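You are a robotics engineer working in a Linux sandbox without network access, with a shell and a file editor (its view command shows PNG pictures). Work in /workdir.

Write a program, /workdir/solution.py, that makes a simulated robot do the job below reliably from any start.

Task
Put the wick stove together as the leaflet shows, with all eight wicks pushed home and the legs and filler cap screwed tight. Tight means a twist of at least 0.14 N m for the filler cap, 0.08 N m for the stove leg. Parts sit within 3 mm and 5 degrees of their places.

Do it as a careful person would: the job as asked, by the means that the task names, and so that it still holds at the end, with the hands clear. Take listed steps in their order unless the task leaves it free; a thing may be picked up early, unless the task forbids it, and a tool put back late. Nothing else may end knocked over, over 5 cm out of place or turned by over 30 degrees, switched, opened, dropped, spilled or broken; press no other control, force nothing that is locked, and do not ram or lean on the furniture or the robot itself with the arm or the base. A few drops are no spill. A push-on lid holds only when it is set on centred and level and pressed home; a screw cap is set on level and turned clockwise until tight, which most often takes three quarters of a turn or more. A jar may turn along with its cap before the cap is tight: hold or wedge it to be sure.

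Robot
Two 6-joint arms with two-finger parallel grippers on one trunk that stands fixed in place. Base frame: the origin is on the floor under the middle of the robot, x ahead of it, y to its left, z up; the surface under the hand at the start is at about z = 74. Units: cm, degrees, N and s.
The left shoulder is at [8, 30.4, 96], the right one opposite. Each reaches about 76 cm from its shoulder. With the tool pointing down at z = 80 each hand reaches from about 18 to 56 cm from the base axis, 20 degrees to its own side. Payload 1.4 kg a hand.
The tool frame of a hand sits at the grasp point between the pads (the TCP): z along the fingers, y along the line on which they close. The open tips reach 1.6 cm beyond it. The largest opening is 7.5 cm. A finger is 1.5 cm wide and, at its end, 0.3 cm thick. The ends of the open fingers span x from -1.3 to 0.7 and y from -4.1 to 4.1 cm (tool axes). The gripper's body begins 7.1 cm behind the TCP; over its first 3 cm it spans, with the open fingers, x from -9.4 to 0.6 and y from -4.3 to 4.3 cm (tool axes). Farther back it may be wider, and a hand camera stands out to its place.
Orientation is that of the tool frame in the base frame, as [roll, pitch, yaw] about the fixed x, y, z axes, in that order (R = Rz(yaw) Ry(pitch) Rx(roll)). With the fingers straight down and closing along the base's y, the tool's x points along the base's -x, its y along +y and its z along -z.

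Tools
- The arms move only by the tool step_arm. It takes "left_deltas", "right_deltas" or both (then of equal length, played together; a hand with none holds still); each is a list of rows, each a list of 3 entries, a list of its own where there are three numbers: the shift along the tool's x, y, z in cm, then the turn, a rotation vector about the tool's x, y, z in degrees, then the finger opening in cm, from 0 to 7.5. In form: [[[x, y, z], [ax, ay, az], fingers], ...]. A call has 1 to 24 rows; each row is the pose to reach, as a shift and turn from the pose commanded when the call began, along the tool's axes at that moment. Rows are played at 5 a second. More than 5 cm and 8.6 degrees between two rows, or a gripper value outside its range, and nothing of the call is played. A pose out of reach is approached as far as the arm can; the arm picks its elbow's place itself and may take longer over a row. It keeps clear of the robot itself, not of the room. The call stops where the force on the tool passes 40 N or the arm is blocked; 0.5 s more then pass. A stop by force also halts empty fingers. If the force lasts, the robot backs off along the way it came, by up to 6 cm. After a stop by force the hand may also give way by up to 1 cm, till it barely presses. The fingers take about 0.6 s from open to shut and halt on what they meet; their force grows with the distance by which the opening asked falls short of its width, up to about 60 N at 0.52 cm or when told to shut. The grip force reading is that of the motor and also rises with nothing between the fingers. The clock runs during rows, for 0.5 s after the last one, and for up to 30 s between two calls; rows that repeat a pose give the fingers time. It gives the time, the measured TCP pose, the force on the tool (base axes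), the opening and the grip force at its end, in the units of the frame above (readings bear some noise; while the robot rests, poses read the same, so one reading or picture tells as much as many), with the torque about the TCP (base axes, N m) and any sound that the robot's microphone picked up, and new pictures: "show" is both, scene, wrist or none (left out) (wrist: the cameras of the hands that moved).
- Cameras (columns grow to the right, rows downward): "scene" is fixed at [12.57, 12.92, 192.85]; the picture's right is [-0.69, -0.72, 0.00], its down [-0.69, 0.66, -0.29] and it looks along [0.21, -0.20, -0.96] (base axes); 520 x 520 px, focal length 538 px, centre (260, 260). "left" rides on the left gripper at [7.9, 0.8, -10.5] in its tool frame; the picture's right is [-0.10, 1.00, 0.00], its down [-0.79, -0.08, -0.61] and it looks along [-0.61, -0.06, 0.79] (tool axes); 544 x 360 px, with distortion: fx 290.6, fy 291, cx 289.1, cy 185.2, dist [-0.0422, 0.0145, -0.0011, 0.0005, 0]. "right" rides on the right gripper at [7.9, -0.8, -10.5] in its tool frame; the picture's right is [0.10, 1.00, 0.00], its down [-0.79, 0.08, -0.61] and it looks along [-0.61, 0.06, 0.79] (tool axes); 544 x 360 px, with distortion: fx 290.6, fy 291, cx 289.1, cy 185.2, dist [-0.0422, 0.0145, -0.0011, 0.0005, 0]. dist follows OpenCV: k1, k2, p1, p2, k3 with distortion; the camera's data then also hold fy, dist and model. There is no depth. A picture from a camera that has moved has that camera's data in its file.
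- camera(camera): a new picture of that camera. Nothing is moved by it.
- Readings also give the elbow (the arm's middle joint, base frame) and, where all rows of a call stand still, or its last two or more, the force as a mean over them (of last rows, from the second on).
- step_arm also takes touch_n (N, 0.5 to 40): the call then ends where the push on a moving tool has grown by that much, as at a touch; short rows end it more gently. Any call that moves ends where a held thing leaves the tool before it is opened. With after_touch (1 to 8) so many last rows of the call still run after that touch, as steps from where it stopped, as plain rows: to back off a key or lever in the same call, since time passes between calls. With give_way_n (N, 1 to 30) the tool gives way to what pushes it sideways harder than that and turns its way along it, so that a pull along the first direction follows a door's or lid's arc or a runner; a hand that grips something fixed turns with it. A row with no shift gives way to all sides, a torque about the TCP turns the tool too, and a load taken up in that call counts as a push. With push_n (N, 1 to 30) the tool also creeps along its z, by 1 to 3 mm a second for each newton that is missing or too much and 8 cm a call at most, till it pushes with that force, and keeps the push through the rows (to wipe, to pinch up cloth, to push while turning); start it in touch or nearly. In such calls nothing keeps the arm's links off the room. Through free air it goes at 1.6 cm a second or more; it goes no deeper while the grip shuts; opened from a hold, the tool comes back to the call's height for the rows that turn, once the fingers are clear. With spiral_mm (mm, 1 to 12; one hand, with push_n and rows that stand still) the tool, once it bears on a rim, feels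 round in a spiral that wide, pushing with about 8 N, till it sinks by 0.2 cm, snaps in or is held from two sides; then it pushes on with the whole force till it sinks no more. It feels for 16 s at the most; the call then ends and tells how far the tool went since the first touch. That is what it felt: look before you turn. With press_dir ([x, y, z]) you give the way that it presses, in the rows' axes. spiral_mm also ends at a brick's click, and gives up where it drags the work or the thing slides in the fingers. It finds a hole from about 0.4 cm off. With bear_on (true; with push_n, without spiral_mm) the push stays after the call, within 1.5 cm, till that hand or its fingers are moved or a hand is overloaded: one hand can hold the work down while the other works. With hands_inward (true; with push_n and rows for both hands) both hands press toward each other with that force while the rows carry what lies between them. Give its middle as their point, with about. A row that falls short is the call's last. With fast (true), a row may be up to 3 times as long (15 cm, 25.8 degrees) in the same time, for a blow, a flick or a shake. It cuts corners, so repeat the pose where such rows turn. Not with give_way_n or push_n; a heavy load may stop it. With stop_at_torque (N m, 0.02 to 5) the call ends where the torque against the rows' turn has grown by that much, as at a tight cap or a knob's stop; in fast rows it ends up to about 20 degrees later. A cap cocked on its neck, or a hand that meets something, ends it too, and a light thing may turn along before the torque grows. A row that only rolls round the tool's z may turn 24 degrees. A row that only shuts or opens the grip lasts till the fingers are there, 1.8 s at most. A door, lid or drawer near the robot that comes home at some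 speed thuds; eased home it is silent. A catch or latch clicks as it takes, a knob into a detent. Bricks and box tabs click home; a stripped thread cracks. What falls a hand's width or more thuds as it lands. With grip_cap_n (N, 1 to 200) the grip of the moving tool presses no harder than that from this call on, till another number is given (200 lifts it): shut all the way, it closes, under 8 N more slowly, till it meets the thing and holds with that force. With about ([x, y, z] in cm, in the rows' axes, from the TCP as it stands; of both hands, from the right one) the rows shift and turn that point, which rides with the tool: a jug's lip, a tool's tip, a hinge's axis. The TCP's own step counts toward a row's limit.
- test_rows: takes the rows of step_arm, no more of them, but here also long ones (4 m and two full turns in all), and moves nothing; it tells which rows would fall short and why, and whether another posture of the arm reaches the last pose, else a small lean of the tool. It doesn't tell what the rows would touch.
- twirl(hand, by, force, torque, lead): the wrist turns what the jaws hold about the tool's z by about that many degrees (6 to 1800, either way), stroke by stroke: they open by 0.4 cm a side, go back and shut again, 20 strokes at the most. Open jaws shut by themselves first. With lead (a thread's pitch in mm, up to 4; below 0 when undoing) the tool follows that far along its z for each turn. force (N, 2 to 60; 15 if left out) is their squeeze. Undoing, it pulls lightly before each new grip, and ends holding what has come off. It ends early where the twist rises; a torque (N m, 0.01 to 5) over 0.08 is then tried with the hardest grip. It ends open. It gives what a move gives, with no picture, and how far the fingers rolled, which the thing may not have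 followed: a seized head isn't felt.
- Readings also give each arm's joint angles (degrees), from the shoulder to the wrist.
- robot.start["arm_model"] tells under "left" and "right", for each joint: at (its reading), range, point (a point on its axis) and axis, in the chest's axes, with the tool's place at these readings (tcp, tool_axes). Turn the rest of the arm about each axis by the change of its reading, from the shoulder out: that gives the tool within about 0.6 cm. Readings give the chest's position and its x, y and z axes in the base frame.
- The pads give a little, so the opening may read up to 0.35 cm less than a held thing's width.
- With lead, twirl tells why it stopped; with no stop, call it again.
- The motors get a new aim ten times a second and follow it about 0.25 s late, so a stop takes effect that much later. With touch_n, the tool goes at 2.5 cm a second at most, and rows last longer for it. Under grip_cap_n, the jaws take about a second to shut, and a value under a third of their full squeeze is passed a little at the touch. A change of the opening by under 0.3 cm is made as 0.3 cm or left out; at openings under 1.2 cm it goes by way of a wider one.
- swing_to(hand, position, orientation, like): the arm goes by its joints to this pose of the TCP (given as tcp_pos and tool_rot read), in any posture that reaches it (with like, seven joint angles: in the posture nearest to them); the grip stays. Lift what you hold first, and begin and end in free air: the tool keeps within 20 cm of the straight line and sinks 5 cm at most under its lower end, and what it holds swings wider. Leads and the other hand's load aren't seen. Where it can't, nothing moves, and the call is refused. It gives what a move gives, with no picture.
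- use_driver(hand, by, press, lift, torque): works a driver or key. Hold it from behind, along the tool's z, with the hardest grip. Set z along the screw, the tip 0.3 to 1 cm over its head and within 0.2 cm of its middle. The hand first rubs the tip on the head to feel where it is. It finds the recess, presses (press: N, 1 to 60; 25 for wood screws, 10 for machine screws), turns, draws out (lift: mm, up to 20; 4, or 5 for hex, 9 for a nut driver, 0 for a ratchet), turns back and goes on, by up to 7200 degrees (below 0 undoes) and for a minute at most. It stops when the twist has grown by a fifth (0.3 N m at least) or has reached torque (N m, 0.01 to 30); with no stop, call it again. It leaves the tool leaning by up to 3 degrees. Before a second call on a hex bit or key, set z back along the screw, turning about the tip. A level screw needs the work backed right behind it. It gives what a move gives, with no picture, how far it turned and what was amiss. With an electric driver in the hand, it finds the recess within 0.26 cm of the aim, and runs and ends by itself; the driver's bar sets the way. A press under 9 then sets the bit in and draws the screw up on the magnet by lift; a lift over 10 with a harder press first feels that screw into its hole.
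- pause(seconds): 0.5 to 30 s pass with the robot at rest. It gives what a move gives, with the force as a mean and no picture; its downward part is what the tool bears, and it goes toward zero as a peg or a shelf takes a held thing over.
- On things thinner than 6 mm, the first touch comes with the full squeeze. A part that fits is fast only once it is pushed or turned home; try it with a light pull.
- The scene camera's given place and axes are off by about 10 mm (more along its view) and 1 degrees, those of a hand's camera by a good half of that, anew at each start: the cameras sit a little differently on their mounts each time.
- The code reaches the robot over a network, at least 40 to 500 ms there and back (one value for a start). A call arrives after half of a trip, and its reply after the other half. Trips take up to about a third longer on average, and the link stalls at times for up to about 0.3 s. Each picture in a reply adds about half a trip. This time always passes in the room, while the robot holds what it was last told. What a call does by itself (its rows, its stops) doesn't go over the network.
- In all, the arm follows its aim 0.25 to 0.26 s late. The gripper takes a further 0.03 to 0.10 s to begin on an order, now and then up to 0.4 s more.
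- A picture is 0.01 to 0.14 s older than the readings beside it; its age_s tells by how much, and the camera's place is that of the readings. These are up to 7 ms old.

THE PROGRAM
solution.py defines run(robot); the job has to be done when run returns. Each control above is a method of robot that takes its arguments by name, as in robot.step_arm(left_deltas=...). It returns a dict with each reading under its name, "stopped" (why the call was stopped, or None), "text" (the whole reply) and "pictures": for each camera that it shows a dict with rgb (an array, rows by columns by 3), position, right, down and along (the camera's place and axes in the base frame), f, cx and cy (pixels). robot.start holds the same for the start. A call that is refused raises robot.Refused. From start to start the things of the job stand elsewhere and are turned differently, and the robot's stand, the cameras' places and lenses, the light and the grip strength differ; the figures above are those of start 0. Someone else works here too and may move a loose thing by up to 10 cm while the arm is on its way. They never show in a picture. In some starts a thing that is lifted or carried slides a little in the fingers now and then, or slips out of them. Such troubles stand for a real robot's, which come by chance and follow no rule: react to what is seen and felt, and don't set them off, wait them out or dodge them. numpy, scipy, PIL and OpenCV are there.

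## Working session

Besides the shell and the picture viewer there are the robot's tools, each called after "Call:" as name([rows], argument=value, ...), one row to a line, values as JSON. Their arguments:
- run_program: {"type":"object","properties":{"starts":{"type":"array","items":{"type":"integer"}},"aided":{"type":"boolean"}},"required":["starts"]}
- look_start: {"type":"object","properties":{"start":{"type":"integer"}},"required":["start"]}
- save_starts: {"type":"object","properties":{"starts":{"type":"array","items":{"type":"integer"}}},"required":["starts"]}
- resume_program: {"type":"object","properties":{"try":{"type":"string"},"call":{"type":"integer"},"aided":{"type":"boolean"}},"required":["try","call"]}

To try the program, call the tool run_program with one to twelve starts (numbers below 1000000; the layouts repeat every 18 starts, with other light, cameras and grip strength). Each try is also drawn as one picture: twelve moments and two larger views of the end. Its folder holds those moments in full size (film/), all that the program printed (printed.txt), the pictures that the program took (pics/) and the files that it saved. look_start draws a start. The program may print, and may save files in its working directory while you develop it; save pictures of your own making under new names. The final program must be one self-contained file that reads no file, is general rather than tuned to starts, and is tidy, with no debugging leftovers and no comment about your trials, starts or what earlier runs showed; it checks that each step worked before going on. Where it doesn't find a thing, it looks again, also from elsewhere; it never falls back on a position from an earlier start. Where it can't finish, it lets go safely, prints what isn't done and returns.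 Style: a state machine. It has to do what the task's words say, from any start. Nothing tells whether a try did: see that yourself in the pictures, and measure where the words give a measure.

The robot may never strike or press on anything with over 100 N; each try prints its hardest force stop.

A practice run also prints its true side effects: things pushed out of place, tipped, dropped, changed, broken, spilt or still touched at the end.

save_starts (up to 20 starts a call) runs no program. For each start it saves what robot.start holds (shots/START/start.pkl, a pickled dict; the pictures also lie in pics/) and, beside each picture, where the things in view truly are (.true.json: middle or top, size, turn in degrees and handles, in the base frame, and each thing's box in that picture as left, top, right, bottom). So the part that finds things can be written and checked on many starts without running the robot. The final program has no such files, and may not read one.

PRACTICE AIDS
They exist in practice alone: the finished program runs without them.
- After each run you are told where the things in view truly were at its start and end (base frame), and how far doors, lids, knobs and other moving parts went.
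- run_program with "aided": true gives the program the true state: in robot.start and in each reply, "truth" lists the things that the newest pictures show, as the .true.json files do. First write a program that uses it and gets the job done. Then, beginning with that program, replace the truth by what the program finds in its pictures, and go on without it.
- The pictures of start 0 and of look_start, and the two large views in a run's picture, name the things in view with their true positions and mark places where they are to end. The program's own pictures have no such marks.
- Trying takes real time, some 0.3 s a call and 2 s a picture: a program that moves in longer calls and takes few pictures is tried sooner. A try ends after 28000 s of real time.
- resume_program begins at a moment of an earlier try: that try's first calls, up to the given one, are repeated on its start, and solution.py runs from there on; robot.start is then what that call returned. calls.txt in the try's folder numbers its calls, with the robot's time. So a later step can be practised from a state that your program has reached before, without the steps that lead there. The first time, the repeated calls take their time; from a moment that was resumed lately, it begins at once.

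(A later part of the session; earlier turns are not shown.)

Call:
run_program(starts=[200,201,202,203,204,205,206,207])

```text
start 200: the program ran to its end; ended at 1616 s after 943 calls; force stops 0; side effects: none; picture: runs/040_start200/film.png
truly, at the start (base frame, cm): stove tank middle [39.8, 8.9, 79.0], turned -99.0 degrees; cotton wick middle [30.1, -10.7, 80.2], turned -89.0 degrees; cotton wick middle [30.2, -14.2, 80.2], turned -89.0 degrees; cotton wick middle [30.2, -17.7, 80.2], turned -89.0 degrees; cotton wick middle [30.3, -21.2, 80.2], turned -89.0 degrees; cotton wick middle [30.4, -24.7, 80.2], turned -89.0 degrees; cotton wick middle [30.4, -28.2, 80.2], turned -89.0 degrees; cotton wick middle [30.5, -31.7, 80.2], turned -89.0 degrees; cotton wick middle [30.6, -35.2, 80.2], turned -89.0 degrees; narrow pierced sleeve middle [35.6, -12.2, 78.5], turned -62.0 degrees; flame spreader middle [39.3, -20.7, 76.3], turned -89.0 degrees; wide pierced sleeve middle [50.4, -15.0, 79.9], turned 100.0 degrees; burner casing middle [53.5, -29.5, 81.2], turned -89.0 degrees; top ring middle [49.5, 35.5, 77.0], turned -90.0 degrees; pan rest middle [26.5, -11.7, 75.5], turned -65.0 degrees; pan rest middle [62.9, -21.4, 74.4], turned -80.0 degrees
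truly, at the end (base frame, cm): stove tank middle [39.5, 9.0, 79.0], turned -100.0 degrees; cotton wick middle [36.2, 8.2, 81.2], turned -39.0 degrees; cotton wick middle [37.7, 6.2, 81.2], turned -54.0 degrees; narrow pierced sleeve middle [39.5, 8.9, 84.9], turned -55.0 degrees; flame spreader middle [39.6, 8.9, 89.0], turned -52.0 degrees; wide pierced sleeve middle [39.5, 9.1, 85.3], turned 121.0 degrees; burner casing middle [39.6, 9.0, 85.7], turned -17.0 degrees; top ring middle [39.5, 9.0, 93.1], turned -100.0 degrees; pan rest middle [42.4, 1.1, 94.1], turned -72.0 degrees; pan rest middle [31.2, 10.5, 94.1], turned 170.0 degrees; pan rest middle [44.9, 15.4, 94.1], turned 49.0 degrees; filler cap middle [31.7, 10.3, 80.4], turned 38.0 degrees; stove leg middle [34.0, 2.4, 86.5], turned 17.0 degrees; stove leg middle [36.5, 17.1, 86.5], turned 19.0 degrees; stove leg middle [48.0, 7.5, 86.5], turned 21.0 degrees; napkin middle [40.6, -52.9, 75.5], its own corners [[43.2, -50.4, 74.0], [47.6, -56.4, 75.9], [41.8, -66.0, 74.1], [29.5, -43.9, 74.1]], 38% lying open
pick_up: the pan rest cannot be gripped that way
pick_up: the pan rest cannot be gripped that way
The stove is put together.

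start 201: the program ran to its end; ended at 1633 s after 934 calls; force stops 0; side effects: none; picture: runs/040_start201/film.png
truly, at the start (base frame, cm): stove tank middle [48.8, 4.1, 79.0], turned -89.0 degrees; cotton wick middle [35.5, -13.8, 80.2], turned -90.0 degrees; cotton wick middle [35.5, -17.3, 80.2], turned -90.0 degrees; cotton wick middle [35.5, -20.8, 80.2], turned -90.0 degrees; cotton wick middle [35.5, -24.3, 80.2], turned -90.0 degrees; cotton wick middle [35.5, -27.8, 80.2], turned -90.0 degrees; cotton wick middle [35.5, -31.3, 80.2], turned -90.0 degrees; cotton wick middle [35.5, -34.8, 80.2], turned -90.0 degrees; cotton wick middle [35.5, -38.3, 80.2], turned -90.0 degrees; narrow pierced sleeve middle [44.1, -11.7, 78.5], turned -105.0 degrees; flame spreader middle [44.5, -24.0, 76.3], turned -90.0 degrees; wide pierced sleeve middle [58.0, -17.5, 79.9], turned -90.0 degrees; burner casing middle [56.7, -39.1, 81.2], turned -40.0 degrees; top ring middle [52.6, 29.7, 77.0], turned -92.0 degrees; pan rest middle [34.9, -42.7, 75.5], turned 148.0 degrees; pan rest middle [35.9, -6.9, 74.4], turned -129.0 degrees
truly, at the end (base frame, cm): stove tank middle [48.7, 4.2, 79.0], turned -89.0 degrees; narrow pierced sleeve middle [48.7, 4.1, 84.9], turned -113.0 degrees; flame spreader middle [48.8, 4.1, 89.0], turned -46.0 degrees; wide pierced sleeve middle [48.8, 4.2, 85.3], turned -63.0 degrees; burner casing middle [48.8, 4.2, 85.7], turned -8.0 degrees; top ring middle [48.7, 4.2, 93.1], turned -89.0 degrees; pan rest middle [52.8, 11.6, 94.1], turned -119.0 degrees; pan rest middle [53.1, -2.9, 94.1], turned 121.0 degrees; pan rest middle [40.3, 4.0, 94.1], turned -179.0 degrees; filler cap middle [40.8, 4.0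, 80.4], turned -74.0 degrees; stove leg middle [44.3, 11.6, 86.5], turned 33.0 degrees; stove leg middle [44.5, -3.3, 86.5], turned 32.0 degrees; napkin middle [45.6, -57.9, 75.5], its own corners [[48.2, -55.4, 74.0], [52.6, -61.4, 75.9], [46.8, -71.0, 74.1], [34.5, -48.9, 74.1]], 38% lying open; ring board middle [47.6, 29.8, 75.2], turned -92.0 degrees; wick board middle [49.5, -26.0, 76.2], turned -90.0 degrees
The stove is put together.

start 202: the program ran to its end; ended at 1690 s after 1021 calls; force stops 0; side effects: none; picture: runs/040_start202/film.png
truly, at the start (base frame, cm): stove tank middle [41.6, 13.4, 79.0], turned -86.0 degrees; cotton wick middle [25.5, -3.7, 80.2], turned -90.0 degrees; cotton wick middle [25.5, -7.2, 80.2], turned -90.0 degrees; cotton wick middle [25.5, -10.7, 80.2], turned -90.0 degrees; cotton wick middle [25.5, -14.2, 80.2], turned -90.0 degrees; cotton wick middle [25.5, -17.7, 80.2], turned -90.0 degrees; cotton wick middle [25.5, -21.2, 80.2], turned -90.0 degrees; cotton wick middle [25.5, -24.7, 80.2], turned -90.0 degrees; cotton wick middle [25.5, -28.2, 80.2], turned -90.0 degrees; narrow pierced sleeve middle [31.7, -3.6, 78.5], turned -117.0 degrees; flame spreader middle [34.5, -14.0, 76.3], turned -90.0 degrees; wide pierced sleeve middle [51.3, -11.0, 79.9], turned 87.0 degrees; burner casing middle [57.0, -28.3, 80.9], turned 122.0 degrees; top ring middle [42.7, 41.8, 77.0], turned -92.0 degrees; pan rest middle [35.9, -33.8, 75.5], turned -12.0 degrees; pan rest middle [21.1, -19.8, 75.5], turned 14.0 degrees
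truly, at the end (base frame, cm): stove tank middle [41.6, 13.4, 79.0], turned -85.0 degrees; cotton wick middle [44.5, 14.9, 81.2], turned -70.0 degrees; cotton wick middle [38.6, 11.8, 81.2], turned -85.0 degrees; narrow pierced sleeve middle [41.6, 13.4, 84.9], turned -117.0 degrees; flame spreader middle [41.5, 13.5, 89.0], turned -55.0 degrees; wide pierced sleeve middle [41.5, 13.3, 85.3], turned 88.0 degrees; burner casing middle [41.7, 13.4, 85.7], turned -176.0 degrees; top ring middle [41.5, 13.4, 93.1], turned 155.0 degrees; pan rest middle [46.4, 6.5, 94.1], turned -55.0 degrees; pan rest middle [33.1, 12.7, 94.1], turned 5.0 degrees; pan rest middle [45.1, 21.1, 94.1], turned -115.0 degrees; filler cap middle [33.7, 12.7, 80.4], turned 146.0 degrees; stove leg middle [37.9, 5.6, 86.5], turned 5.0 degrees; stove leg middle [50.2, 14.1, 86.5], turned -58.0 degrees; stove leg middle [36.7, 20.4, 86.5], turned 50.0 degrees; napkin middle [35.7, -47.9, 75.5], its own corners [[38.2, -45.4, 74.0], [42.6, -51.4, 75.9], [36.9, -61.0, 74.1], [24.5, -38.9, 74.1]], 38% lying open
The stove is put together.

start 203: the program ran to its end; ended at 1671 s after 957 calls; force stops 0; side effects: none; picture: runs/040_start203/film.png
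truly, at the start (base frame, cm): stove tank middle [40.9, 19.4, 79.0], turned -87.0 degrees; cotton wick middle [30.5, 1.3, 80.2], turned -90.0 degrees; cotton wick middle [30.5, -2.2, 80.2], turned -90.0 degrees; cotton wick middle [30.5, -5.7, 80.2], turned -90.0 degrees; cotton wick middle [30.5, -9.2, 80.2], turned -90.0 degrees; cotton wick middle [30.5, -12.7, 80.2], turned -90.0 degrees; cotton wick middle [30.5, -16.2, 80.2], turned -90.0 degrees; cotton wick middle [30.5, -19.7, 80.2], turned -90.0 degrees; cotton wick middle [30.5, -23.2, 80.2], turned -90.0 degrees; narrow pierced sleeve middle [37.1, 3.4, 78.5], turned -72.0 degrees; flame spreader middle [39.5, -9.0, 76.3], turned -90.0 degrees; wide pierced sleeve middle [50.7, -6.8, 79.9], turned -8.0 degrees; burner casing middle [57.6, -23.0, 81.1], turned 178.0 degrees; top ring middle [49.5, 45.5, 77.0], turned -90.0 degrees; pan rest middle [26.1, -7.7, 75.5], turned -30.0 degrees; pan rest middle [60.4, -10.5, 76.5], turned -29.0 degrees
truly, at the end (base frame, cm): stove tank middle [40.9, 19.5, 79.0], turned -87.0 degrees; cotton wick middle [42.0, 22.6, 81.2], turned -57.0 degrees; cotton wick middle [43.9, 20.9, 81.2], turned -72.0 degrees; cotton wick middle [37.8, 18.0, 81.2], turned -71.0 degrees; cotton wick middle [39.7, 16.3, 81.2], turned -41.0 degrees; narrow pierced sleeve middle [40.9, 19.4, 84.9], turned -38.0 degrees; flame spreader middle [40.8, 19.4, 89.0], turned -59.0 degrees; wide pierced sleeve middle [40.9, 19.5, 85.3], turned 12.0 degrees; burner casing middle [40.9, 19.5, 85.7], turned -130.0 degrees; top ring middle [40.8, 19.4, 93.1], turned -88.0 degrees; pan rest middle [32.4, 19.1, 94.1], turned 2.0 degrees; pan rest middle [44.7, 26.9, 94.1], turned 61.0 degrees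; pan rest middle [45.4, 12.3, 94.1], turned 122.0 degrees; filler cap middle [33.0, 19.0, 80.4], turned 168.0 degrees; stove leg middle [36.9, 11.8, 86.5], turned 18.0 degrees; stove leg middle [36.2, 26.7, 86.5], turned 62.0 degrees
pick_up: the left arm was held up
The stove is put together.

start 204: the program ran to its end; ended at 1527 s after 901 calls; force stops 0; side effects: none; picture: runs/040_start204/film.png
truly, at the start (base frame, cm): stove tank middle [45.9, 8.7, 79.0], turned -82.0 degrees; cotton wick middle [35.5, -8.7, 80.2], turned -90.0 degrees; cotton wick middle [35.5, -12.2, 80.2], turned -90.0 degrees; cotton wick middle [35.5, -15.7, 80.2], turned -90.0 degrees; cotton wick middle [35.5, -19.2, 80.2], turned -90.0 degrees; cotton wick middle [35.5, -22.7, 80.2], turned -90.0 degrees; cotton wick middle [35.5, -26.2, 80.2], turned -90.0 degrees; cotton wick middle [35.5, -29.7, 80.2], turned -90.0 degrees; cotton wick middle [35.5, -33.2, 80.2], turned -90.0 degrees; narrow pierced sleeve middle [53.5, -7.5, 78.5], turned -177.0 degrees; flame spreader middle [44.5, -19.0, 76.3], turned -90.0 degrees; wide pierced sleeve middle [55.7, -18.1, 79.9], turned 9.0 degrees; burner casing middle [62.3, -35.2, 81.0], turned 36.0 degrees; top ring middle [53.0, 35.6, 77.0], turned -90.0 degrees; pan rest middle [49.3, -37.8, 75.5], turned 67.0 degrees; pan rest middle [31.7, -32.3, 75.5], turned -114.0 degrees
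truly, at the end (base frame, cm): stove tank middle [45.8, 8.7, 79.0], turned -81.0 degrees; narrow pierced sleeve middle [45.8, 8.7, 84.9], turned 178.0 degrees; flame spreader middle [45.9, 8.7, 89.0], turned -65.0 degrees; wide pierced sleeve middle [45.8, 8.7, 85.3], turned 22.0 degrees; burner casing middle [45.8, 8.7, 85.7], turned 97.0 degrees; top ring middle [45.8, 8.7, 93.1], turned -81.0 degrees; pan rest middle [51.1, 2.2, 94.1], turned 129.0 degrees; pan rest middle [37.4, 7.4, 94.1], turned 8.0 degrees; pan rest middle [48.8, 16.5, 94.1], turned -112.0 degrees; filler cap middle [38.0, 7.4, 80.4], turned -45.0 degrees; stove leg middle [42.8, 0.6, 86.5], turned 23.0 degrees; stove leg middle [54.3, 10.1, 86.5], turned 25.0 degrees; stove leg middle [40.3, 15.3, 86.5], turned 69.0 degrees; napkin middle [45.6, -52.9, 75.5], its own corners [[48.2, -50.4, 74.0], [52.6, -56.4, 75.9], [46.8, -66.0, 74.1], [34.5, -43.9, 74.1]], 38% lying open; ring board middle [48.0, 35.5, 75.2], turned -90.0 degrees
The stove is put together.

start 205: the program ran to its end; ended at 1473 s after 892 calls; force stops 0; side effects: none; picture: runs/040_start205/film.png
truly, at the start (base frame, cm): stove tank middle [49.2, 9.1, 79.0], turned -83.0 degrees; cotton wick middle [35.5, -8.8, 80.2], turned -90.0 degrees; cotton wick middle [35.5, -12.3, 80.2], turned -90.0 degrees; cotton wick middle [35.5, -15.8, 80.2], turned -90.0 degrees; cotton wick middle [35.5, -19.3, 80.2], turned -90.0 degrees; cotton wick middle [35.5, -22.8, 80.2], turned -90.0 degrees; cotton wick middle [35.5, -26.3, 80.2], turned -90.0 degrees; cotton wick middle [35.5, -29.8, 80.2], turned -90.0 degrees; cotton wick middle [35.5, -33.3, 80.2], turned -90.0 degrees; narrow pierced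 sleeve middle [47.2, -7.4, 78.5], turned 8.0 degrees; flame spreader middle [44.5, -19.0, 76.3], turned -90.0 degrees; wide pierced sleeve middle [58.7, -18.8, 79.9], turned -167.0 degrees; burner casing middle [59.1, -32.7, 81.2], turned 177.0 degrees; top ring middle [53.6, 35.8, 77.0], turned -88.0 degrees; pan rest middle [45.8, -37.9, 75.5], turned -81.0 degrees; pan rest middle [37.3, -39.1, 75.5], turned -173.0 degrees
truly, at the end (base frame, cm): stove tank middle [49.0, 9.3, 79.0], turned -85.0 degrees; cotton wick middle [46.0, 7.7, 81.2], turned -54.0 degrees; cotton wick middle [48.0, 6.1, 81.2], turned -55.0 degrees; narrow pierced sleeve middle [49.0, 9.2, 84.9], turned 14.0 degrees; flame spreader middle [49.0, 9.2, 89.0], turned -71.0 degrees; wide pierced sleeve middle [49.1, 9.3, 85.3], turned -127.0 degrees; burner casing middle [49.1, 9.4, 85.7], turned -129.0 degrees; top ring middle [49.0, 9.2, 93.1], turned -85.0 degrees; pan rest middle [53.9, 2.3, 94.1], turned -54.0 degrees; pan rest middle [52.6, 16.8, 94.1], turned -115.0 degrees; pan rest middle [40.7, 8.6, 94.1], turned -175.0 degrees; filler cap middle [41.1, 8.5, 80.4], turned 168.0 degrees; stove leg middle [44.0, 16.3, 86.5], turned 35.0 degrees; stove leg middle [57.6, 10.0, 86.5], turned 22.0 degrees; stove leg middle [45.4, 1.5, 86.5], turned 52.0 degrees; napkin middle [45.6, -52.9, 75.5], its own corners [[48.2, -50.4, 74.0], [52.6, -56.4, 75.9], [46.8, -66.0, 74.1], [34.5, -43.9, 74.1]], 38% lying open
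The stove is put together.

start 206: the program ran to its end; ended at 1764 s after 995 calls; force stops 1, the hardest at 40 N; side effects: none; picture: runs/040_start206/film.png
truly, at the start (base frame, cm): stove tank middle [41.9, 20.8, 79.0], turned -91.0 degrees; cotton wick middle [25.5, 1.2, 80.2], turned -90.0 degrees; cotton wick middle [25.5, -2.3, 80.2], turned -90.0 degrees; cotton wick middle [25.5, -5.8, 80.2], turned -90.0 degrees; cotton wick middle [25.5, -9.3, 80.2], turned -90.0 degrees; cotton wick middle [25.5, -12.8, 80.2], turned -90.0 degrees; cotton wick middle [25.5, -16.3, 80.2], turned -90.0 degrees; cotton wick middle [25.5, -19.8, 80.2], turned -90.0 degrees; cotton wick middle [25.5, -23.3, 80.2], turned -90.0 degrees; narrow pierced sleeve middle [23.5, 12.7, 77.5], turned 177.0 degrees; flame spreader middle [34.5, -9.0, 76.3], turned -90.0 degrees; wide pierced sleeve middle [50.6, -9.7, 79.9], turned 14.0 degrees; burner casing middle [48.4, -23.5, 81.2], turned -164.0 degrees; top ring middle [44.5, 45.5, 77.0], turned -90.0 degrees; pan rest middle [28.5, -20.5, 76.5], turned -87.0 degrees; pan rest middle [32.8, -30.7, 75.5], turned -7.0 degrees
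truly, at the end (base frame, cm): stove tank middle [41.8, 20.9, 79.0], turned -91.0 degrees; cotton wick middle [43.1, 23.9, 81.2], turned -62.0 degrees; cotton wick middle [44.9, 22.1, 81.2], turned -61.0 degrees; cotton wick middle [38.7, 19.7, 81.2], turned -61.0 degrees; cotton wick middle [40.4, 17.8, 81.2], turned -31.0 degrees; narrow pierced sleeve middle [41.8, 20.9, 84.9], turned -169.0 degrees; flame spreader middle [41.8, 21.0, 89.0], turned -60.0 degrees; wide pierced sleeve middle [41.8, 20.9, 85.3], turned 47.0 degrees; burner casing middle [41.9, 21.0, 85.7], turned -133.0 degrees; top ring middle [41.9, 20.9, 93.1], turned 149.0 degrees; pan rest middle [46.2, 28.1, 94.1], turned -123.0 degrees; pan rest middle [33.4, 21.0, 94.1], turned -1.0 degrees; pan rest middle [45.9, 13.6, 94.1], turned 119.0 degrees; filler cap middle [33.9, 21.0, 80.4], turned -7.0 degrees; stove leg middle [37.3, 13.5, 86.5], turned 14.0 degrees; stove leg middle [50.4, 20.7, 86.5], turned 14.0 degrees
The stove is put together.

start 207: the program ran to its end; ended at 1422 s after 929 calls; force stops 0; side effects: none; picture: runs/040_start207/film.png
truly, at the start (base frame, cm): stove tank middle [47.7, -2.9, 79.0], turned -88.0 degrees; cotton wick middle [35.5, -18.8, 80.2], turned -90.0 degrees; cotton wick middle [35.5, -22.3, 80.2], turned -90.0 degrees; cotton wick middle [35.5, -25.8, 80.2], turned -90.0 degrees; cotton wick middle [35.5, -29.3, 80.2], turned -90.0 degrees; cotton wick middle [35.5, -32.8, 80.2], turned -90.0 degrees; cotton wick middle [35.5, -36.3, 80.2], turned -90.0 degrees; cotton wick middle [35.5, -39.8, 80.2], turned -90.0 degrees; cotton wick middle [35.5, -43.3, 80.2], turned -90.0 degrees; narrow pierced sleeve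 middle [44.5, -20.0, 78.5], turned -90.0 degrees; flame spreader middle [44.5, -29.0, 76.3], turned -90.0 degrees; wide pierced sleeve middle [53.7, -24.3, 79.9], turned 178.0 degrees; burner casing middle [63.3, -39.5, 81.2], turned 131.0 degrees; top ring middle [53.2, 27.5, 77.0], turned -88.0 degrees; pan rest middle [46.1, -48.8, 75.5], turned -89.0 degrees; pan rest middle [29.9, -37.5, 75.5], turned 96.0 degrees
truly, at the end (base frame, cm): stove tank middle [47.7, -2.9, 79.0], turned -89.0 degrees; flame spreader middle [47.7, -3.0, 89.0], turned -89.0 degrees; wide pierced sleeve middle [47.7, -2.9, 85.3], turned -149.0 degrees; burner casing middle [47.8, -2.9, 85.7], turned -179.0 degrees; top ring middle [47.7, -2.9, 93.1], turned -89.0 degrees; pan rest middle [52.0, -10.1, 94.1], turned -60.0 degrees; pan rest middle [39.3, -3.0, 94.1], turned 180.0 degrees; pan rest middle [51.9, 4.4, 94.1], turned 61.0 degrees; filler cap middle [39.8, -3.1, 80.4], turned -65.0 degrees; stove leg middle [43.3, 4.5, 86.5], turned 45.0 degrees; stove leg middle [56.3, -2.8, 86.5], turned 39.0 degrees; stove leg middle [43.5, -10.4, 86.5], turned 57.0 degrees; napkin middle [45.6, -62.9, 75.5], its own corners [[48.2, -60.4, 74.0], [52.6, -66.4, 75.9], [46.8, -76.0, 74.1], [34.5, -53.9, 74.1]], 38% lying open; wick board middle [49.5, -31.0, 76.2], turned -90.0 degrees
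The stove is put together.
```

```bash
cd /workdir && ls runs/040_start200 runs/040_start200/film; python3 -c "
from PIL import Image
print(Image.open('runs/040_start200/film.png').size)"; head -5 runs/040_start200/calls.txt; ls runs/040_start200/pics | wc -l
```

```text
runs/040_start200:
calls.txt
film
film.png
pics
printed.txt
solution.py

runs/040_start200/film:
00_0s.png
01_46s.png
02_126s.png
03_175s.png
04_275s.png
05_382s.png
06_586s.png
07_806s.png
08_992s.png
09_1165s.png
10_1445s.png
11_1616s.png
(1280, 1000)
1 2.5 s step_arm
2 3.7 s step_arm
3 3.8 s camera
4 7.1 s step_arm
5 7.2 s camera
554
```

View /workdir/runs/040_start206/film.png

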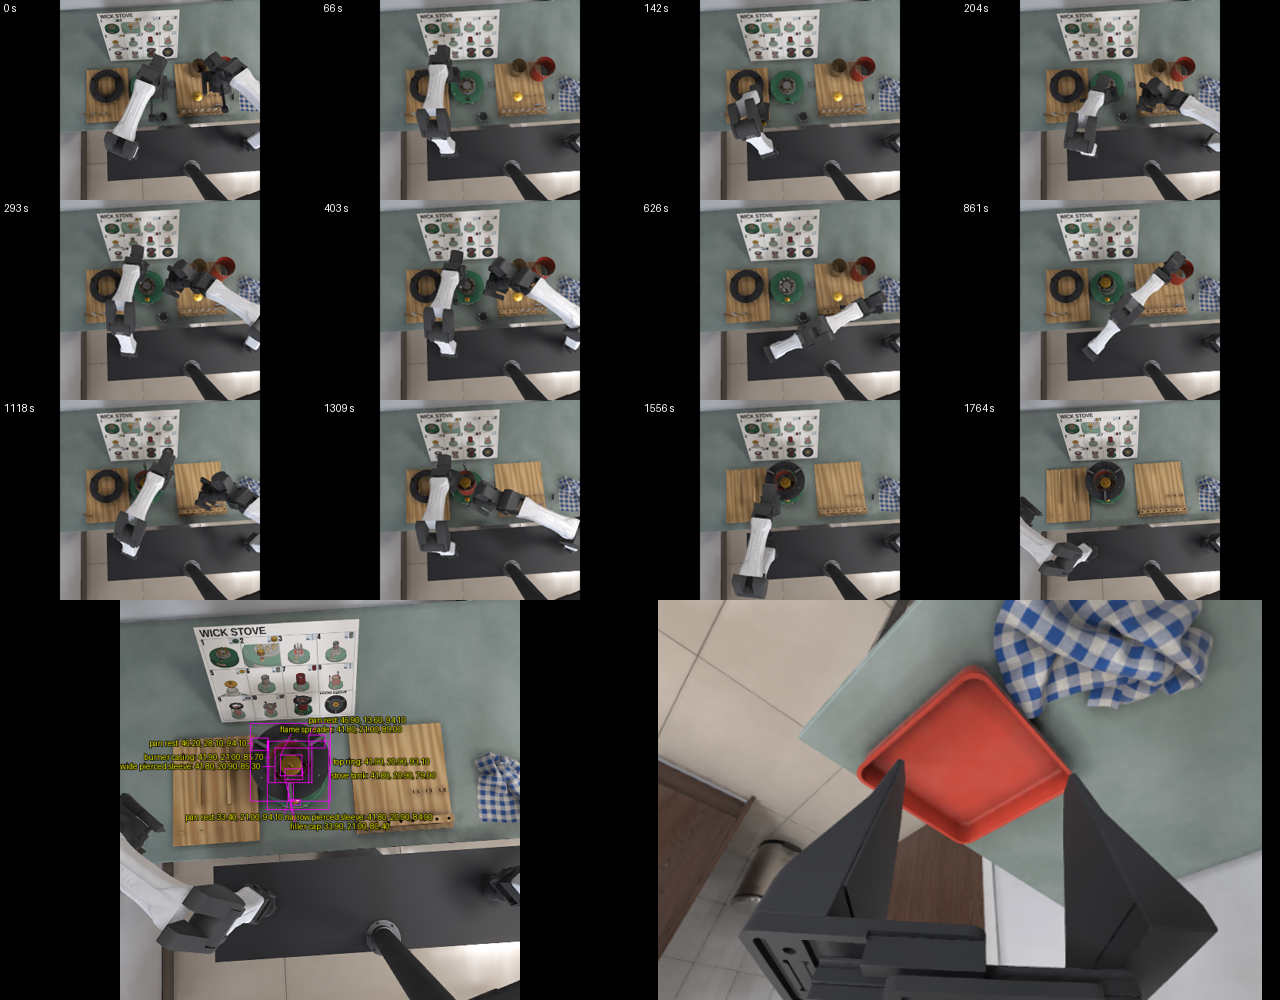

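Call:
run_program(starts=[208,209,210,211,212,213,214,215])

```text
start 208: the program ran to its end; ended at 1674 s after 973 calls; force stops 1, the hardest at 40 N; side effects: none; picture: runs/041_start208/film.png
truly, at the start (base frame, cm): stove tank middle [39.8, 8.5, 79.0], turned -95.0 degrees; cotton wick middle [25.5, -8.8, 80.2], turned -90.0 degrees; cotton wick middle [25.5, -12.3, 80.2], turned -90.0 degrees; cotton wick middle [25.5, -15.8, 80.2], turned -90.0 degrees; cotton wick middle [25.5, -19.3, 80.2], turned -90.0 degrees; cotton wick middle [25.5, -22.8, 80.2], turned -90.0 degrees; cotton wick middle [25.5, -26.3, 80.2], turned -90.0 degrees; cotton wick middle [25.5, -29.8, 80.2], turned -90.0 degrees; cotton wick middle [25.5, -33.3, 80.2], turned -90.0 degrees; narrow pierced sleeve middle [30.2, -11.5, 78.5], turned -171.0 degrees; flame spreader middle [34.5, -19.0, 76.3], turned -90.0 degrees; wide pierced sleeve middle [51.1, -15.8, 79.9], turned 77.0 degrees; burner casing middle [37.0, -32.2, 81.2], turned -77.0 degrees; top ring middle [43.7, 36.4, 77.0], turned -92.0 degrees; pan rest middle [24.4, -1.3, 75.5], turned 5.0 degrees; pan rest middle [20.3, -31.3, 75.5], turned 71.0 degrees
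truly, at the end (base frame, cm): stove tank middle [39.7, 8.4, 79.0], turned -94.0 degrees; narrow pierced sleeve middle [39.7, 8.4, 84.9], turned 169.0 degrees; flame spreader middle [39.6, 8.4, 89.0], turned -51.0 degrees; wide pierced sleeve middle [39.8, 8.5, 85.3], turned 92.0 degrees; burner casing middle [39.8, 8.5, 85.7], turned -21.0 degrees; top ring middle [39.7, 8.5, 93.1], turned 145.0 degrees; pan rest middle [44.4, 15.4, 94.1], turned 55.0 degrees; pan rest middle [31.3, 9.2, 94.1], turned 175.0 degrees; pan rest middle [43.3, 0.9, 94.1], turned 115.0 degrees; filler cap middle [31.8, 9.0, 80.4], turned 66.0 degrees; stove leg middle [48.3, 7.8, 86.5], turned -21.0 degrees; stove leg middle [34.9, 1.3, 86.5], turned 10.0 degrees; stove leg middle [36.0, 16.2, 86.5], turned 72.0 degrees; napkin middle [35.6, -52.9, 75.5], its own corners [[38.2, -50.4, 74.0], [42.6, -56.4, 75.9], [36.8, -66.0, 74.1], [24.5, -43.9, 74.1]], 38% lying open; ring board middle [38.7, 36.5, 75.2], turned -92.0 degrees; red tray middle [37.5, -77.0, 76.0], turned -90.0 degrees
The stove is put together.

start 209: the program ran to its end; ended at 2620 s after 1413 calls; force stops 0; side effects: none; picture: runs/041_start209/film.png
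truly, at the start (base frame, cm): stove tank middle [53.5, 8.0, 79.0], turned -90.0 degrees; cotton wick middle [40.5, -8.7, 80.2], turned -90.0 degrees; cotton wick middle [40.5, -12.2, 80.2], turned -90.0 degrees; cotton wick middle [40.5, -15.7, 80.2], turned -90.0 degrees; cotton wick middle [40.5, -19.2, 80.2], turned -90.0 degrees; cotton wick middle [40.5, -22.7, 80.2], turned -90.0 degrees; cotton wick middle [40.5, -26.2, 80.2], turned -90.0 degrees; cotton wick middle [40.5, -29.7, 80.2], turned -90.0 degrees; cotton wick middle [40.5, -33.2, 80.2], turned -90.0 degrees; narrow pierced sleeve middle [53.6, -7.0, 78.5], turned -73.0 degrees; flame spreader middle [49.5, -19.0, 76.3], turned -90.0 degrees; wide pierced sleeve middle [73.8, -20.5, 79.5], turned 54.0 degrees; burner casing middle [61.5, -38.1, 80.9], turned -175.0 degrees; top ring middle [59.5, 35.5, 77.0], turned -90.0 degrees; pan rest middle [52.0, -38.9, 75.5], turned -73.0 degrees; pan rest middle [60.6, -25.1, 76.5], turned 69.0 degrees
truly, at the end (base frame, cm): stove tank middle [48.9, 8.4, 79.0], turned -84.0 degrees; flame spreader middle [49.0, 8.4, 89.0], turned -71.0 degrees; wide pierced sleeve middle [48.9, 8.4, 85.3], turned 105.0 degrees; burner casing middle [49.0, 8.4, 85.7], turned -119.0 degrees; top ring middle [48.9, 8.4, 93.1], turned -85.0 degrees; pan rest middle [53.7, 1.5, 94.1], turned -55.0 degrees; pan rest middle [62.3, -22.0, 76.8], turned 72.0 degrees; pan rest middle [52.3, 16.0, 94.1], turned -115.0 degrees; filler cap middle [41.0, 7.6, 80.4], turned -171.0 degrees; stove leg middle [45.3, 0.6, 86.5], turned 22.0 degrees; stove leg middle [57.4, 9.2, 86.5], turned 37.0 degrees; stove leg middle [43.9, 15.4, 86.5], turned 67.0 degrees; napkin middle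 [50.7, -52.9, 75.5], its own corners [[53.2, -50.4, 74.0], [57.6, -56.4, 75.9], [51.9, -66.0, 74.1], [39.5, -43.9, 74.1]], 38% lying open
pick_up: the filler cap cannot be gripped that way
carry: the pan rest slipped out of the fingers
recover: no pan rest is to be found
fetch: no pan rest is to be found
fetch: no pan rest is to be found
fetch: no pan rest is to be found
fetch: no pan rest is to be found
fetch: no pan rest is to be found
Not fitted: pan rest

start 210: the program ran to its end; ended at 1792 s after 1082 calls; force stops 0; side effects: none; picture: runs/041_start210/film.png
truly, at the start (base frame, cm): stove tank middle [59.0, 2.0, 79.0], turned -87.0 degrees; cotton wick middle [45.5, -13.8, 80.2], turned -90.0 degrees; cotton wick middle [45.5, -17.3, 80.2], turned -90.0 degrees; cotton wick middle [45.5, -20.8, 80.2], turned -90.0 degrees; cotton wick middle [45.5, -24.3, 80.2], turned -90.0 degrees; cotton wick middle [45.5, -27.8, 80.2], turned -90.0 degrees; cotton wick middle [45.5, -31.3, 80.2], turned -90.0 degrees; cotton wick middle [45.5, -34.8, 80.2], turned -90.0 degrees; cotton wick middle [45.5, -38.3, 80.2], turned -90.0 degrees; narrow pierced sleeve middle [43.3, 2.5, 77.5], turned 104.0 degrees; flame spreader middle [54.5, -24.0, 76.3], turned -90.0 degrees; wide pierced sleeve middle [68.0, -17.5, 79.9], turned -90.0 degrees; burner casing middle [69.5, -30.4, 81.2], turned -84.0 degrees; top ring middle [62.2, 30.0, 77.0], turned -89.0 degrees; pan rest middle [46.9, -46.2, 75.5], turned -165.0 degrees; pan rest middle [53.5, -43.6, 75.5], turned -127.0 degrees
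truly, at the end (base frame, cm): stove tank middle [49.9, 2.8, 79.0], turned -82.0 degrees; narrow pierced sleeve middle [49.9, 2.8, 84.9], turned 126.0 degrees; flame spreader middle [49.8, 2.9, 89.0], turned -54.0 degrees; wide pierced sleeve middle [50.0, 2.8, 85.3], turned -74.0 degrees; burner casing middle [50.0, 2.8, 85.7], turned -52.0 degrees; top ring middle [49.9, 2.7, 93.1], turned -82.0 degrees; pan rest middle [41.6, 1.6, 94.1], turned -172.0 degrees; pan rest middle [55.1, -3.9, 94.1], turned -51.0 degrees; pan rest middle [53.1, 10.5, 94.1], turned -112.0 degrees; filler cap middle [42.1, 1.7, 80.4], turned 54.0 degrees; stove leg middle [58.4, 4.0, 86.5], turned 34.0 degrees; stove leg middle [44.6, 9.6, 86.5], turned 68.0 degrees; stove leg middle [46.7, -5.2, 86.5], turned 52.0 degrees; napkin middle [55.6, -57.9, 75.5], its own corners [[58.2, -55.4, 74.0], [62.6, -61.4, 75.9], [56.8, -71.0, 74.1], [44.5, -48.9, 74.1]], 38% lying open
carry: the casing slipped out of the fingers
pick_up: the pan rest slipped out of the fingers
The stove is put together.

start 211: the program ran to its end; ended at 3247 s after 1519 calls; force stops 0; side effects: none; picture: runs/041_start211/film.png
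truly, at the start (base frame, cm): stove tank middle [45.0, 13.0, 79.0], turned -89.0 degrees; cotton wick middle [30.5, -3.8, 80.2], turned -90.0 degrees; cotton wick middle [30.5, -7.3, 80.2], turned -90.0 degrees; cotton wick middle [30.5, -10.8, 80.2], turned -90.0 degrees; cotton wick middle [30.5, -14.3, 80.2], turned -90.0 degrees; cotton wick middle [30.5, -17.8, 80.2], turned -90.0 degrees; cotton wick middle [30.5, -21.3, 80.2], turned -90.0 degrees; cotton wick middle [30.5, -24.8, 80.2], turned -90.0 degrees; cotton wick middle [30.5, -28.3, 80.2], turned -90.0 degrees; narrow pierced sleeve middle [38.0, -2.4, 78.5], turned 61.0 degrees; flame spreader middle [39.5, -14.0, 76.3], turned -90.0 degrees; wide pierced sleeve middle [48.8, -11.9, 79.9], turned 0.0 degrees; burner casing middle [45.6, -28.6, 81.2], turned -145.0 degrees; top ring middle [49.5, 39.6, 77.0], turned -90.0 degrees; pan rest middle [26.6, -21.4, 75.5], turned 89.0 degrees; pan rest middle [26.0, -12.1, 74.4], turned -63.0 degrees
truly, at the end (base frame, cm): stove tank middle [44.9, 13.2, 79.0], turned -88.0 degrees; narrow pierced sleeve middle [44.9, 13.2, 84.9], turned 58.0 degrees; flame spreader middle [44.9, 13.2, 89.0], turned -58.0 degrees; wide pierced sleeve middle [44.9, 13.2, 85.3], turned 49.0 degrees; burner casing middle [44.9, 13.2, 85.7], turned -93.0 degrees; top ring middle [44.9, 13.2, 93.1], turned -89.0 degrees; pan rest middle [48.9, 20.6, 94.1], turned 60.0 degrees; pan rest middle [26.9, -11.7, 74.4], turned -84.0 degrees; pan rest middle [49.3, 6.1, 94.1], turned -60.0 degrees; filler cap middle [37.0, 13.0, 80.4], turned -36.0 degrees; stove leg middle [40.3, 20.5, 86.5], turned 31.0 degrees; napkin middle [40.6, -47.9, 75.5], its own corners [[43.2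, -45.4, 74.0], [47.6, -51.4, 75.9], [41.8, -61.0, 74.1], [29.5, -38.9, 74.1]], 38% lying open; ring board middle [44.4, 39.6, 75.2], turned -90.0 degrees; red tray middle [42.5, -72.0, 76.0], turned -90.0 degrees
insert: the narrow sleeve does not go in
carry: the wide sleeve slipped out of the fingers
pick_up: the pan rest is not where it was
pick_up: the fingers missed the pan rest
fetch: no pan rest is to be found
fetch: no pan rest is to be found
fetch: no pan rest is to be found
fetch: no pan rest is to be found
fetch: no pan rest is to be found
Not fitted: pan rest

start 212: the program ran to its end; ended at 1614 s after 999 calls; force stops 0; side effects: none; picture: runs/041_start212/film.png
truly, at the start (base frame, cm): stove tank middle [45.4, 14.9, 79.0], turned -88.0 degrees; cotton wick middle [30.5, -3.7, 80.2], turned -90.0 degrees; cotton wick middle [30.5, -7.2, 80.2], turned -90.0 degrees; cotton wick middle [30.5, -10.7, 80.2], turned -90.0 degrees; cotton wick middle [30.5, -14.2, 80.2], turned -90.0 degrees; cotton wick middle [30.5, -17.7, 80.2], turned -90.0 degrees; cotton wick middle [30.5, -21.2, 80.2], turned -90.0 degrees; cotton wick middle [30.5, -24.7, 80.2], turned -90.0 degrees; cotton wick middle [30.5, -28.2, 80.2], turned -90.0 degrees; narrow pierced sleeve middle [31.9, -33.2, 77.5], turned -10.0 degrees; flame spreader middle [39.5, -14.0, 76.3], turned -90.0 degrees; wide pierced sleeve middle [44.7, -3.9, 79.9], turned 12.0 degrees; burner casing middle [51.9, -23.8, 81.2], turned -174.0 degrees; top ring middle [47.2, 42.4, 77.0], turned -93.0 degrees; pan rest middle [49.8, -33.1, 75.5], turned -13.0 degrees; pan rest middle [41.5, -22.8, 76.5], turned -53.0 degrees
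truly, at the end (base frame, cm): stove tank middle [45.2, 15.0, 79.0], turned -89.0 degrees; narrow pierced sleeve middle [45.2, 15.1, 84.9], turned 80.0 degrees; flame spreader middle [45.2, 15.0, 89.0], turned -75.0 degrees; wide pierced sleeve middle [45.2, 15.1, 85.3], turned 26.0 degrees; burner casing middle [45.2, 15.0, 85.7], turned -139.0 degrees; top ring middle [45.2, 15.0, 93.1], turned -90.0 degrees; pan rest middle [49.3, 22.3, 94.1], turned 59.0 degrees; pan rest middle [36.7, 15.0, 94.1], turned 0.0 degrees; pan rest middle [49.4, 7.7, 94.1], turned -61.0 degrees; filler cap middle [37.3, 14.9, 80.4], turned 48.0 degrees; stove leg middle [53.8, 15.1, 86.5], turned -13.0 degrees; stove leg middle [40.8, 22.4, 86.5], turned 32.0 degrees; stove leg middle [40.9, 7.5, 86.5], turned 30.0 degrees; napkin middle [40.7, -47.9, 75.5], its own corners [[43.2, -45.4, 74.0], [47.6, -51.4, 75.9], [41.9, -61.0, 74.1], [29.5, -38.9, 74.1]], 38% lying open; ring board middle [42.2, 42.6, 75.2], turned -93.0 degrees; red tray middle [42.5, -72.0, 76.0], turned -90.0 degrees
The stove is put together.

start 213: the program ran to its end; ended at 2137 s after 978 calls; force stops 0; side effects: none; picture: runs/041_start213/film.png
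truly, at the start (base frame, cm): stove tank middle [44.8, 17.7, 79.0], turned -91.0 degrees; cotton wick middle [35.5, 1.2, 80.2], turned -90.0 degrees; cotton wick middle [35.5, -2.3, 80.2], turned -90.0 degrees; cotton wick middle [35.5, -5.8, 80.2], turned -90.0 degrees; cotton wick middle [35.5, -9.3, 80.2], turned -90.0 degrees; cotton wick middle [35.5, -12.8, 80.2], turned -90.0 degrees; cotton wick middle [35.5, -16.3, 80.2], turned -90.0 degrees; cotton wick middle [35.5, -19.8, 80.2], turned -90.0 degrees; cotton wick middle [35.5, -23.3, 80.2], turned -90.0 degrees; narrow pierced sleeve middle [47.5, -0.1, 78.5], turned -131.0 degrees; flame spreader middle [44.5, -9.0, 76.3], turned -90.0 degrees; wide pierced sleeve middle [60.4, -8.0, 79.9], turned 67.0 degrees; burner casing middle [57.6, -22.9, 81.2], turned 104.0 degrees; top ring middle [53.6, 45.9, 77.0], turned -86.0 degrees; pan rest middle [31.0, -27.4, 75.5], turned -141.0 degrees; pan rest middle [30.9, -7.9, 75.5], turned 59.0 degrees
truly, at the end (base frame, cm): stove tank middle [44.4, 18.1, 79.0], turned -95.0 degrees; narrow pierced sleeve middle [44.4, 18.2, 84.9], turned -107.0 degrees; flame spreader middle [44.3, 18.2, 89.0], turned -65.0 degrees; wide pierced sleeve middle [44.5, 18.1, 85.3], turned 96.0 degrees; burner casing middle [44.4, 18.1, 85.7], turned 149.0 degrees; top ring middle [44.4, 18.1, 93.1], turned -95.0 degrees; pan rest middle [36.0, 18.8, 94.1], turned -5.0 degrees; pan rest middle [49.2, 25.0, 94.1], turned 57.0 degrees; pan rest middle [48.0, 10.4, 94.1], turned 114.0 degrees; filler cap middle [36.5, 18.8, 80.4], turned 56.0 degrees; stove leg middle [40.7, 25.9, 86.5], turned 70.0 degrees; stove leg middle [53.0, 17.4, 86.5], turned -5.0 degrees; stove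 leg middle [39.5, 11.1, 86.5], turned 40.0 degrees; napkin middle [45.6, -42.9, 75.5], its own corners [[48.2, -40.4, 74.0], [52.6, -46.4, 75.9], [46.8, -56.0, 74.1], [34.5, -33.9, 74.1]], 38% lying open; red tray middle [47.5, -67.0, 76.0], turned -90.0 degrees; ring board middle [48.7, 45.6, 75.2], turned -86.0 degrees
pick_up: the pan rest is not where it was
The stove is put together.

start 214: the program ran to its end; ended at 2051 s after 995 calls; force stops 0; side effects: none; picture: runs/041_start214/film.png
truly, at the start (base frame, cm): stove tank middle [38.0, 10.9, 79.0], turned -90.0 degrees; cotton wick middle [25.5, -8.7, 80.2], turned -90.0 degrees; cotton wick middle [25.5, -12.2, 80.2], turned -90.0 degrees; cotton wick middle [25.5, -15.7, 80.2], turned -90.0 degrees; cotton wick middle [25.5, -19.2, 80.2], turned -90.0 degrees; cotton wick middle [25.5, -22.7, 80.2], turned -90.0 degrees; cotton wick middle [25.5, -26.2, 80.2], turned -90.0 degrees; cotton wick middle [25.5, -29.7, 80.2], turned -90.0 degrees; cotton wick middle [25.5, -33.2, 80.2], turned -90.0 degrees; narrow pierced sleeve middle [34.5, -10.0, 78.5], turned -90.0 degrees; flame spreader middle [34.5, -19.0, 76.3], turned -90.0 degrees; wide pierced sleeve middle [44.3, -8.3, 79.9], turned 10.0 degrees; burner casing middle [47.9, -24.0, 81.2], turned -119.0 degrees; top ring middle [44.5, 35.5, 77.0], turned -90.0 degrees; pan rest middle [30.7, -39.3, 75.5], turned -126.0 degrees; pan rest middle [39.6, -38.4, 75.5], turned -61.0 degrees
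truly, at the end (base frame, cm): stove tank middle [37.8, 10.9, 79.0], turned -89.0 degrees; narrow pierced sleeve middle [37.9, 11.0, 84.9], turned -61.0 degrees; flame spreader middle [37.9, 11.0, 89.0], turned -46.0 degrees; wide pierced sleeve middle [37.9, 10.9, 85.3], turned 27.0 degrees; burner casing middle [37.8, 10.8, 85.7], turned -70.0 degrees; top ring middle [37.8, 11.0, 93.1], turned 150.0 degrees; pan rest middle [29.4, 10.9, 94.1], turned 2.0 degrees; pan rest middle [42.1, 3.7, 94.1], turned -61.0 degrees; pan rest middle [42.0, 18.3, 94.1], turned -120.0 degrees; filler cap middle [29.9, 10.8, 80.4], turned -94.0 degrees; stove leg middle [46.4, 11.0, 86.5], turned 16.0 degrees; stove leg middle [33.6, 3.4, 86.5], turned 0.0 degrees; stove leg middle [33.4, 18.3, 86.5], turned 30.0 degrees; napkin middle [35.6, -52.9, 75.5], its own corners [[38.2, -50.4, 74.0], [42.6, -56.4, 75.9], [36.8, -66.0, 74.1], [24.5, -43.9, 74.1]], 38% lying open; ring board middle [39.5, 35.5, 75.2], turned -90.0 degrees; red tray middle [37.5, -77.0, 76.0], turned -90.0 degrees
The stove is put together.

start 215: the program ran to its end; ended at 1628 s after 893 calls; force stops 0; side effects: none; picture: runs/041_start215/film.png
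truly, at the start (base frame, cm): stove tank middle [50.0, 13.6, 79.0], turned -81.0 degrees; cotton wick middle [35.5, -3.7, 80.2], turned -90.0 degrees; cotton wick middle [35.5, -7.2, 80.2], turned -90.0 degrees; cotton wick middle [35.5, -10.7, 80.2], turned -90.0 degrees; cotton wick middle [35.5, -14.2, 80.2], turned -90.0 degrees; cotton wick middle [35.5, -17.7, 80.2], turned -90.0 degrees; cotton wick middle [35.5, -21.2, 80.2], turned -90.0 degrees; cotton wick middle [35.5, -24.7, 80.2], turned -90.0 degrees; cotton wick middle [35.5, -28.2, 80.2], turned -90.0 degrees; narrow pierced sleeve middle [44.5, -5.0, 78.5], turned -90.0 degrees; flame spreader middle [44.5, -14.0, 76.3], turned -90.0 degrees; wide pierced sleeve middle [58.0, -7.5, 79.9], turned -90.0 degrees; burner casing middle [63.0, -21.5, 81.2], turned 161.0 degrees; top ring middle [54.5, 41.2, 77.0], turned -91.0 degrees; pan rest middle [30.7, 6.6, 75.5], turned -143.0 degrees; pan rest middle [63.3, -33.0, 74.4], turned -163.0 degrees
truly, at the end (base frame, cm): stove tank middle [49.7, 13.8, 79.0], turned -81.0 degrees; narrow pierced sleeve middle [49.8, 13.8, 84.9], turned -79.0 degrees; flame spreader middle [49.8, 13.9, 89.0], turned -66.0 degrees; wide pierced sleeve middle [49.8, 13.7, 85.3], turned -88.0 degrees; burner casing middle [49.8, 13.8, 85.7], turned -151.0 degrees; top ring middle [49.8, 13.7, 93.1], turned -81.0 degrees; pan rest middle [52.8, 21.6, 94.1], turned -112.0 degrees; pan rest middle [41.5, 12.4, 94.1], turned 11.0 degrees; pan rest middle [55.0, 7.2, 94.1], turned -51.0 degrees; filler cap middle [41.9, 12.5, 80.4], turned -82.0 degrees; stove leg middle [44.3, 20.4, 86.5], turned 25.0 degrees; stove leg middle [58.2, 15.1, 86.5], turned 11.0 degrees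; stove leg middle [46.6, 5.7, 86.5], turned 41.0 degrees; napkin middle [45.7, -47.9, 75.5], its own corners [[48.2, -45.4, 74.0], [52.6, -51.4, 75.9], [46.9, -61.0, 74.1], [34.5, -38.9, 74.1]], 38% lying open; ring board middle [49.5, 41.3, 75.2], turned -91.0 degrees; red tray middle [47.5, -72.0, 76.0], turned -90.0 degrees
The stove is put together.
```

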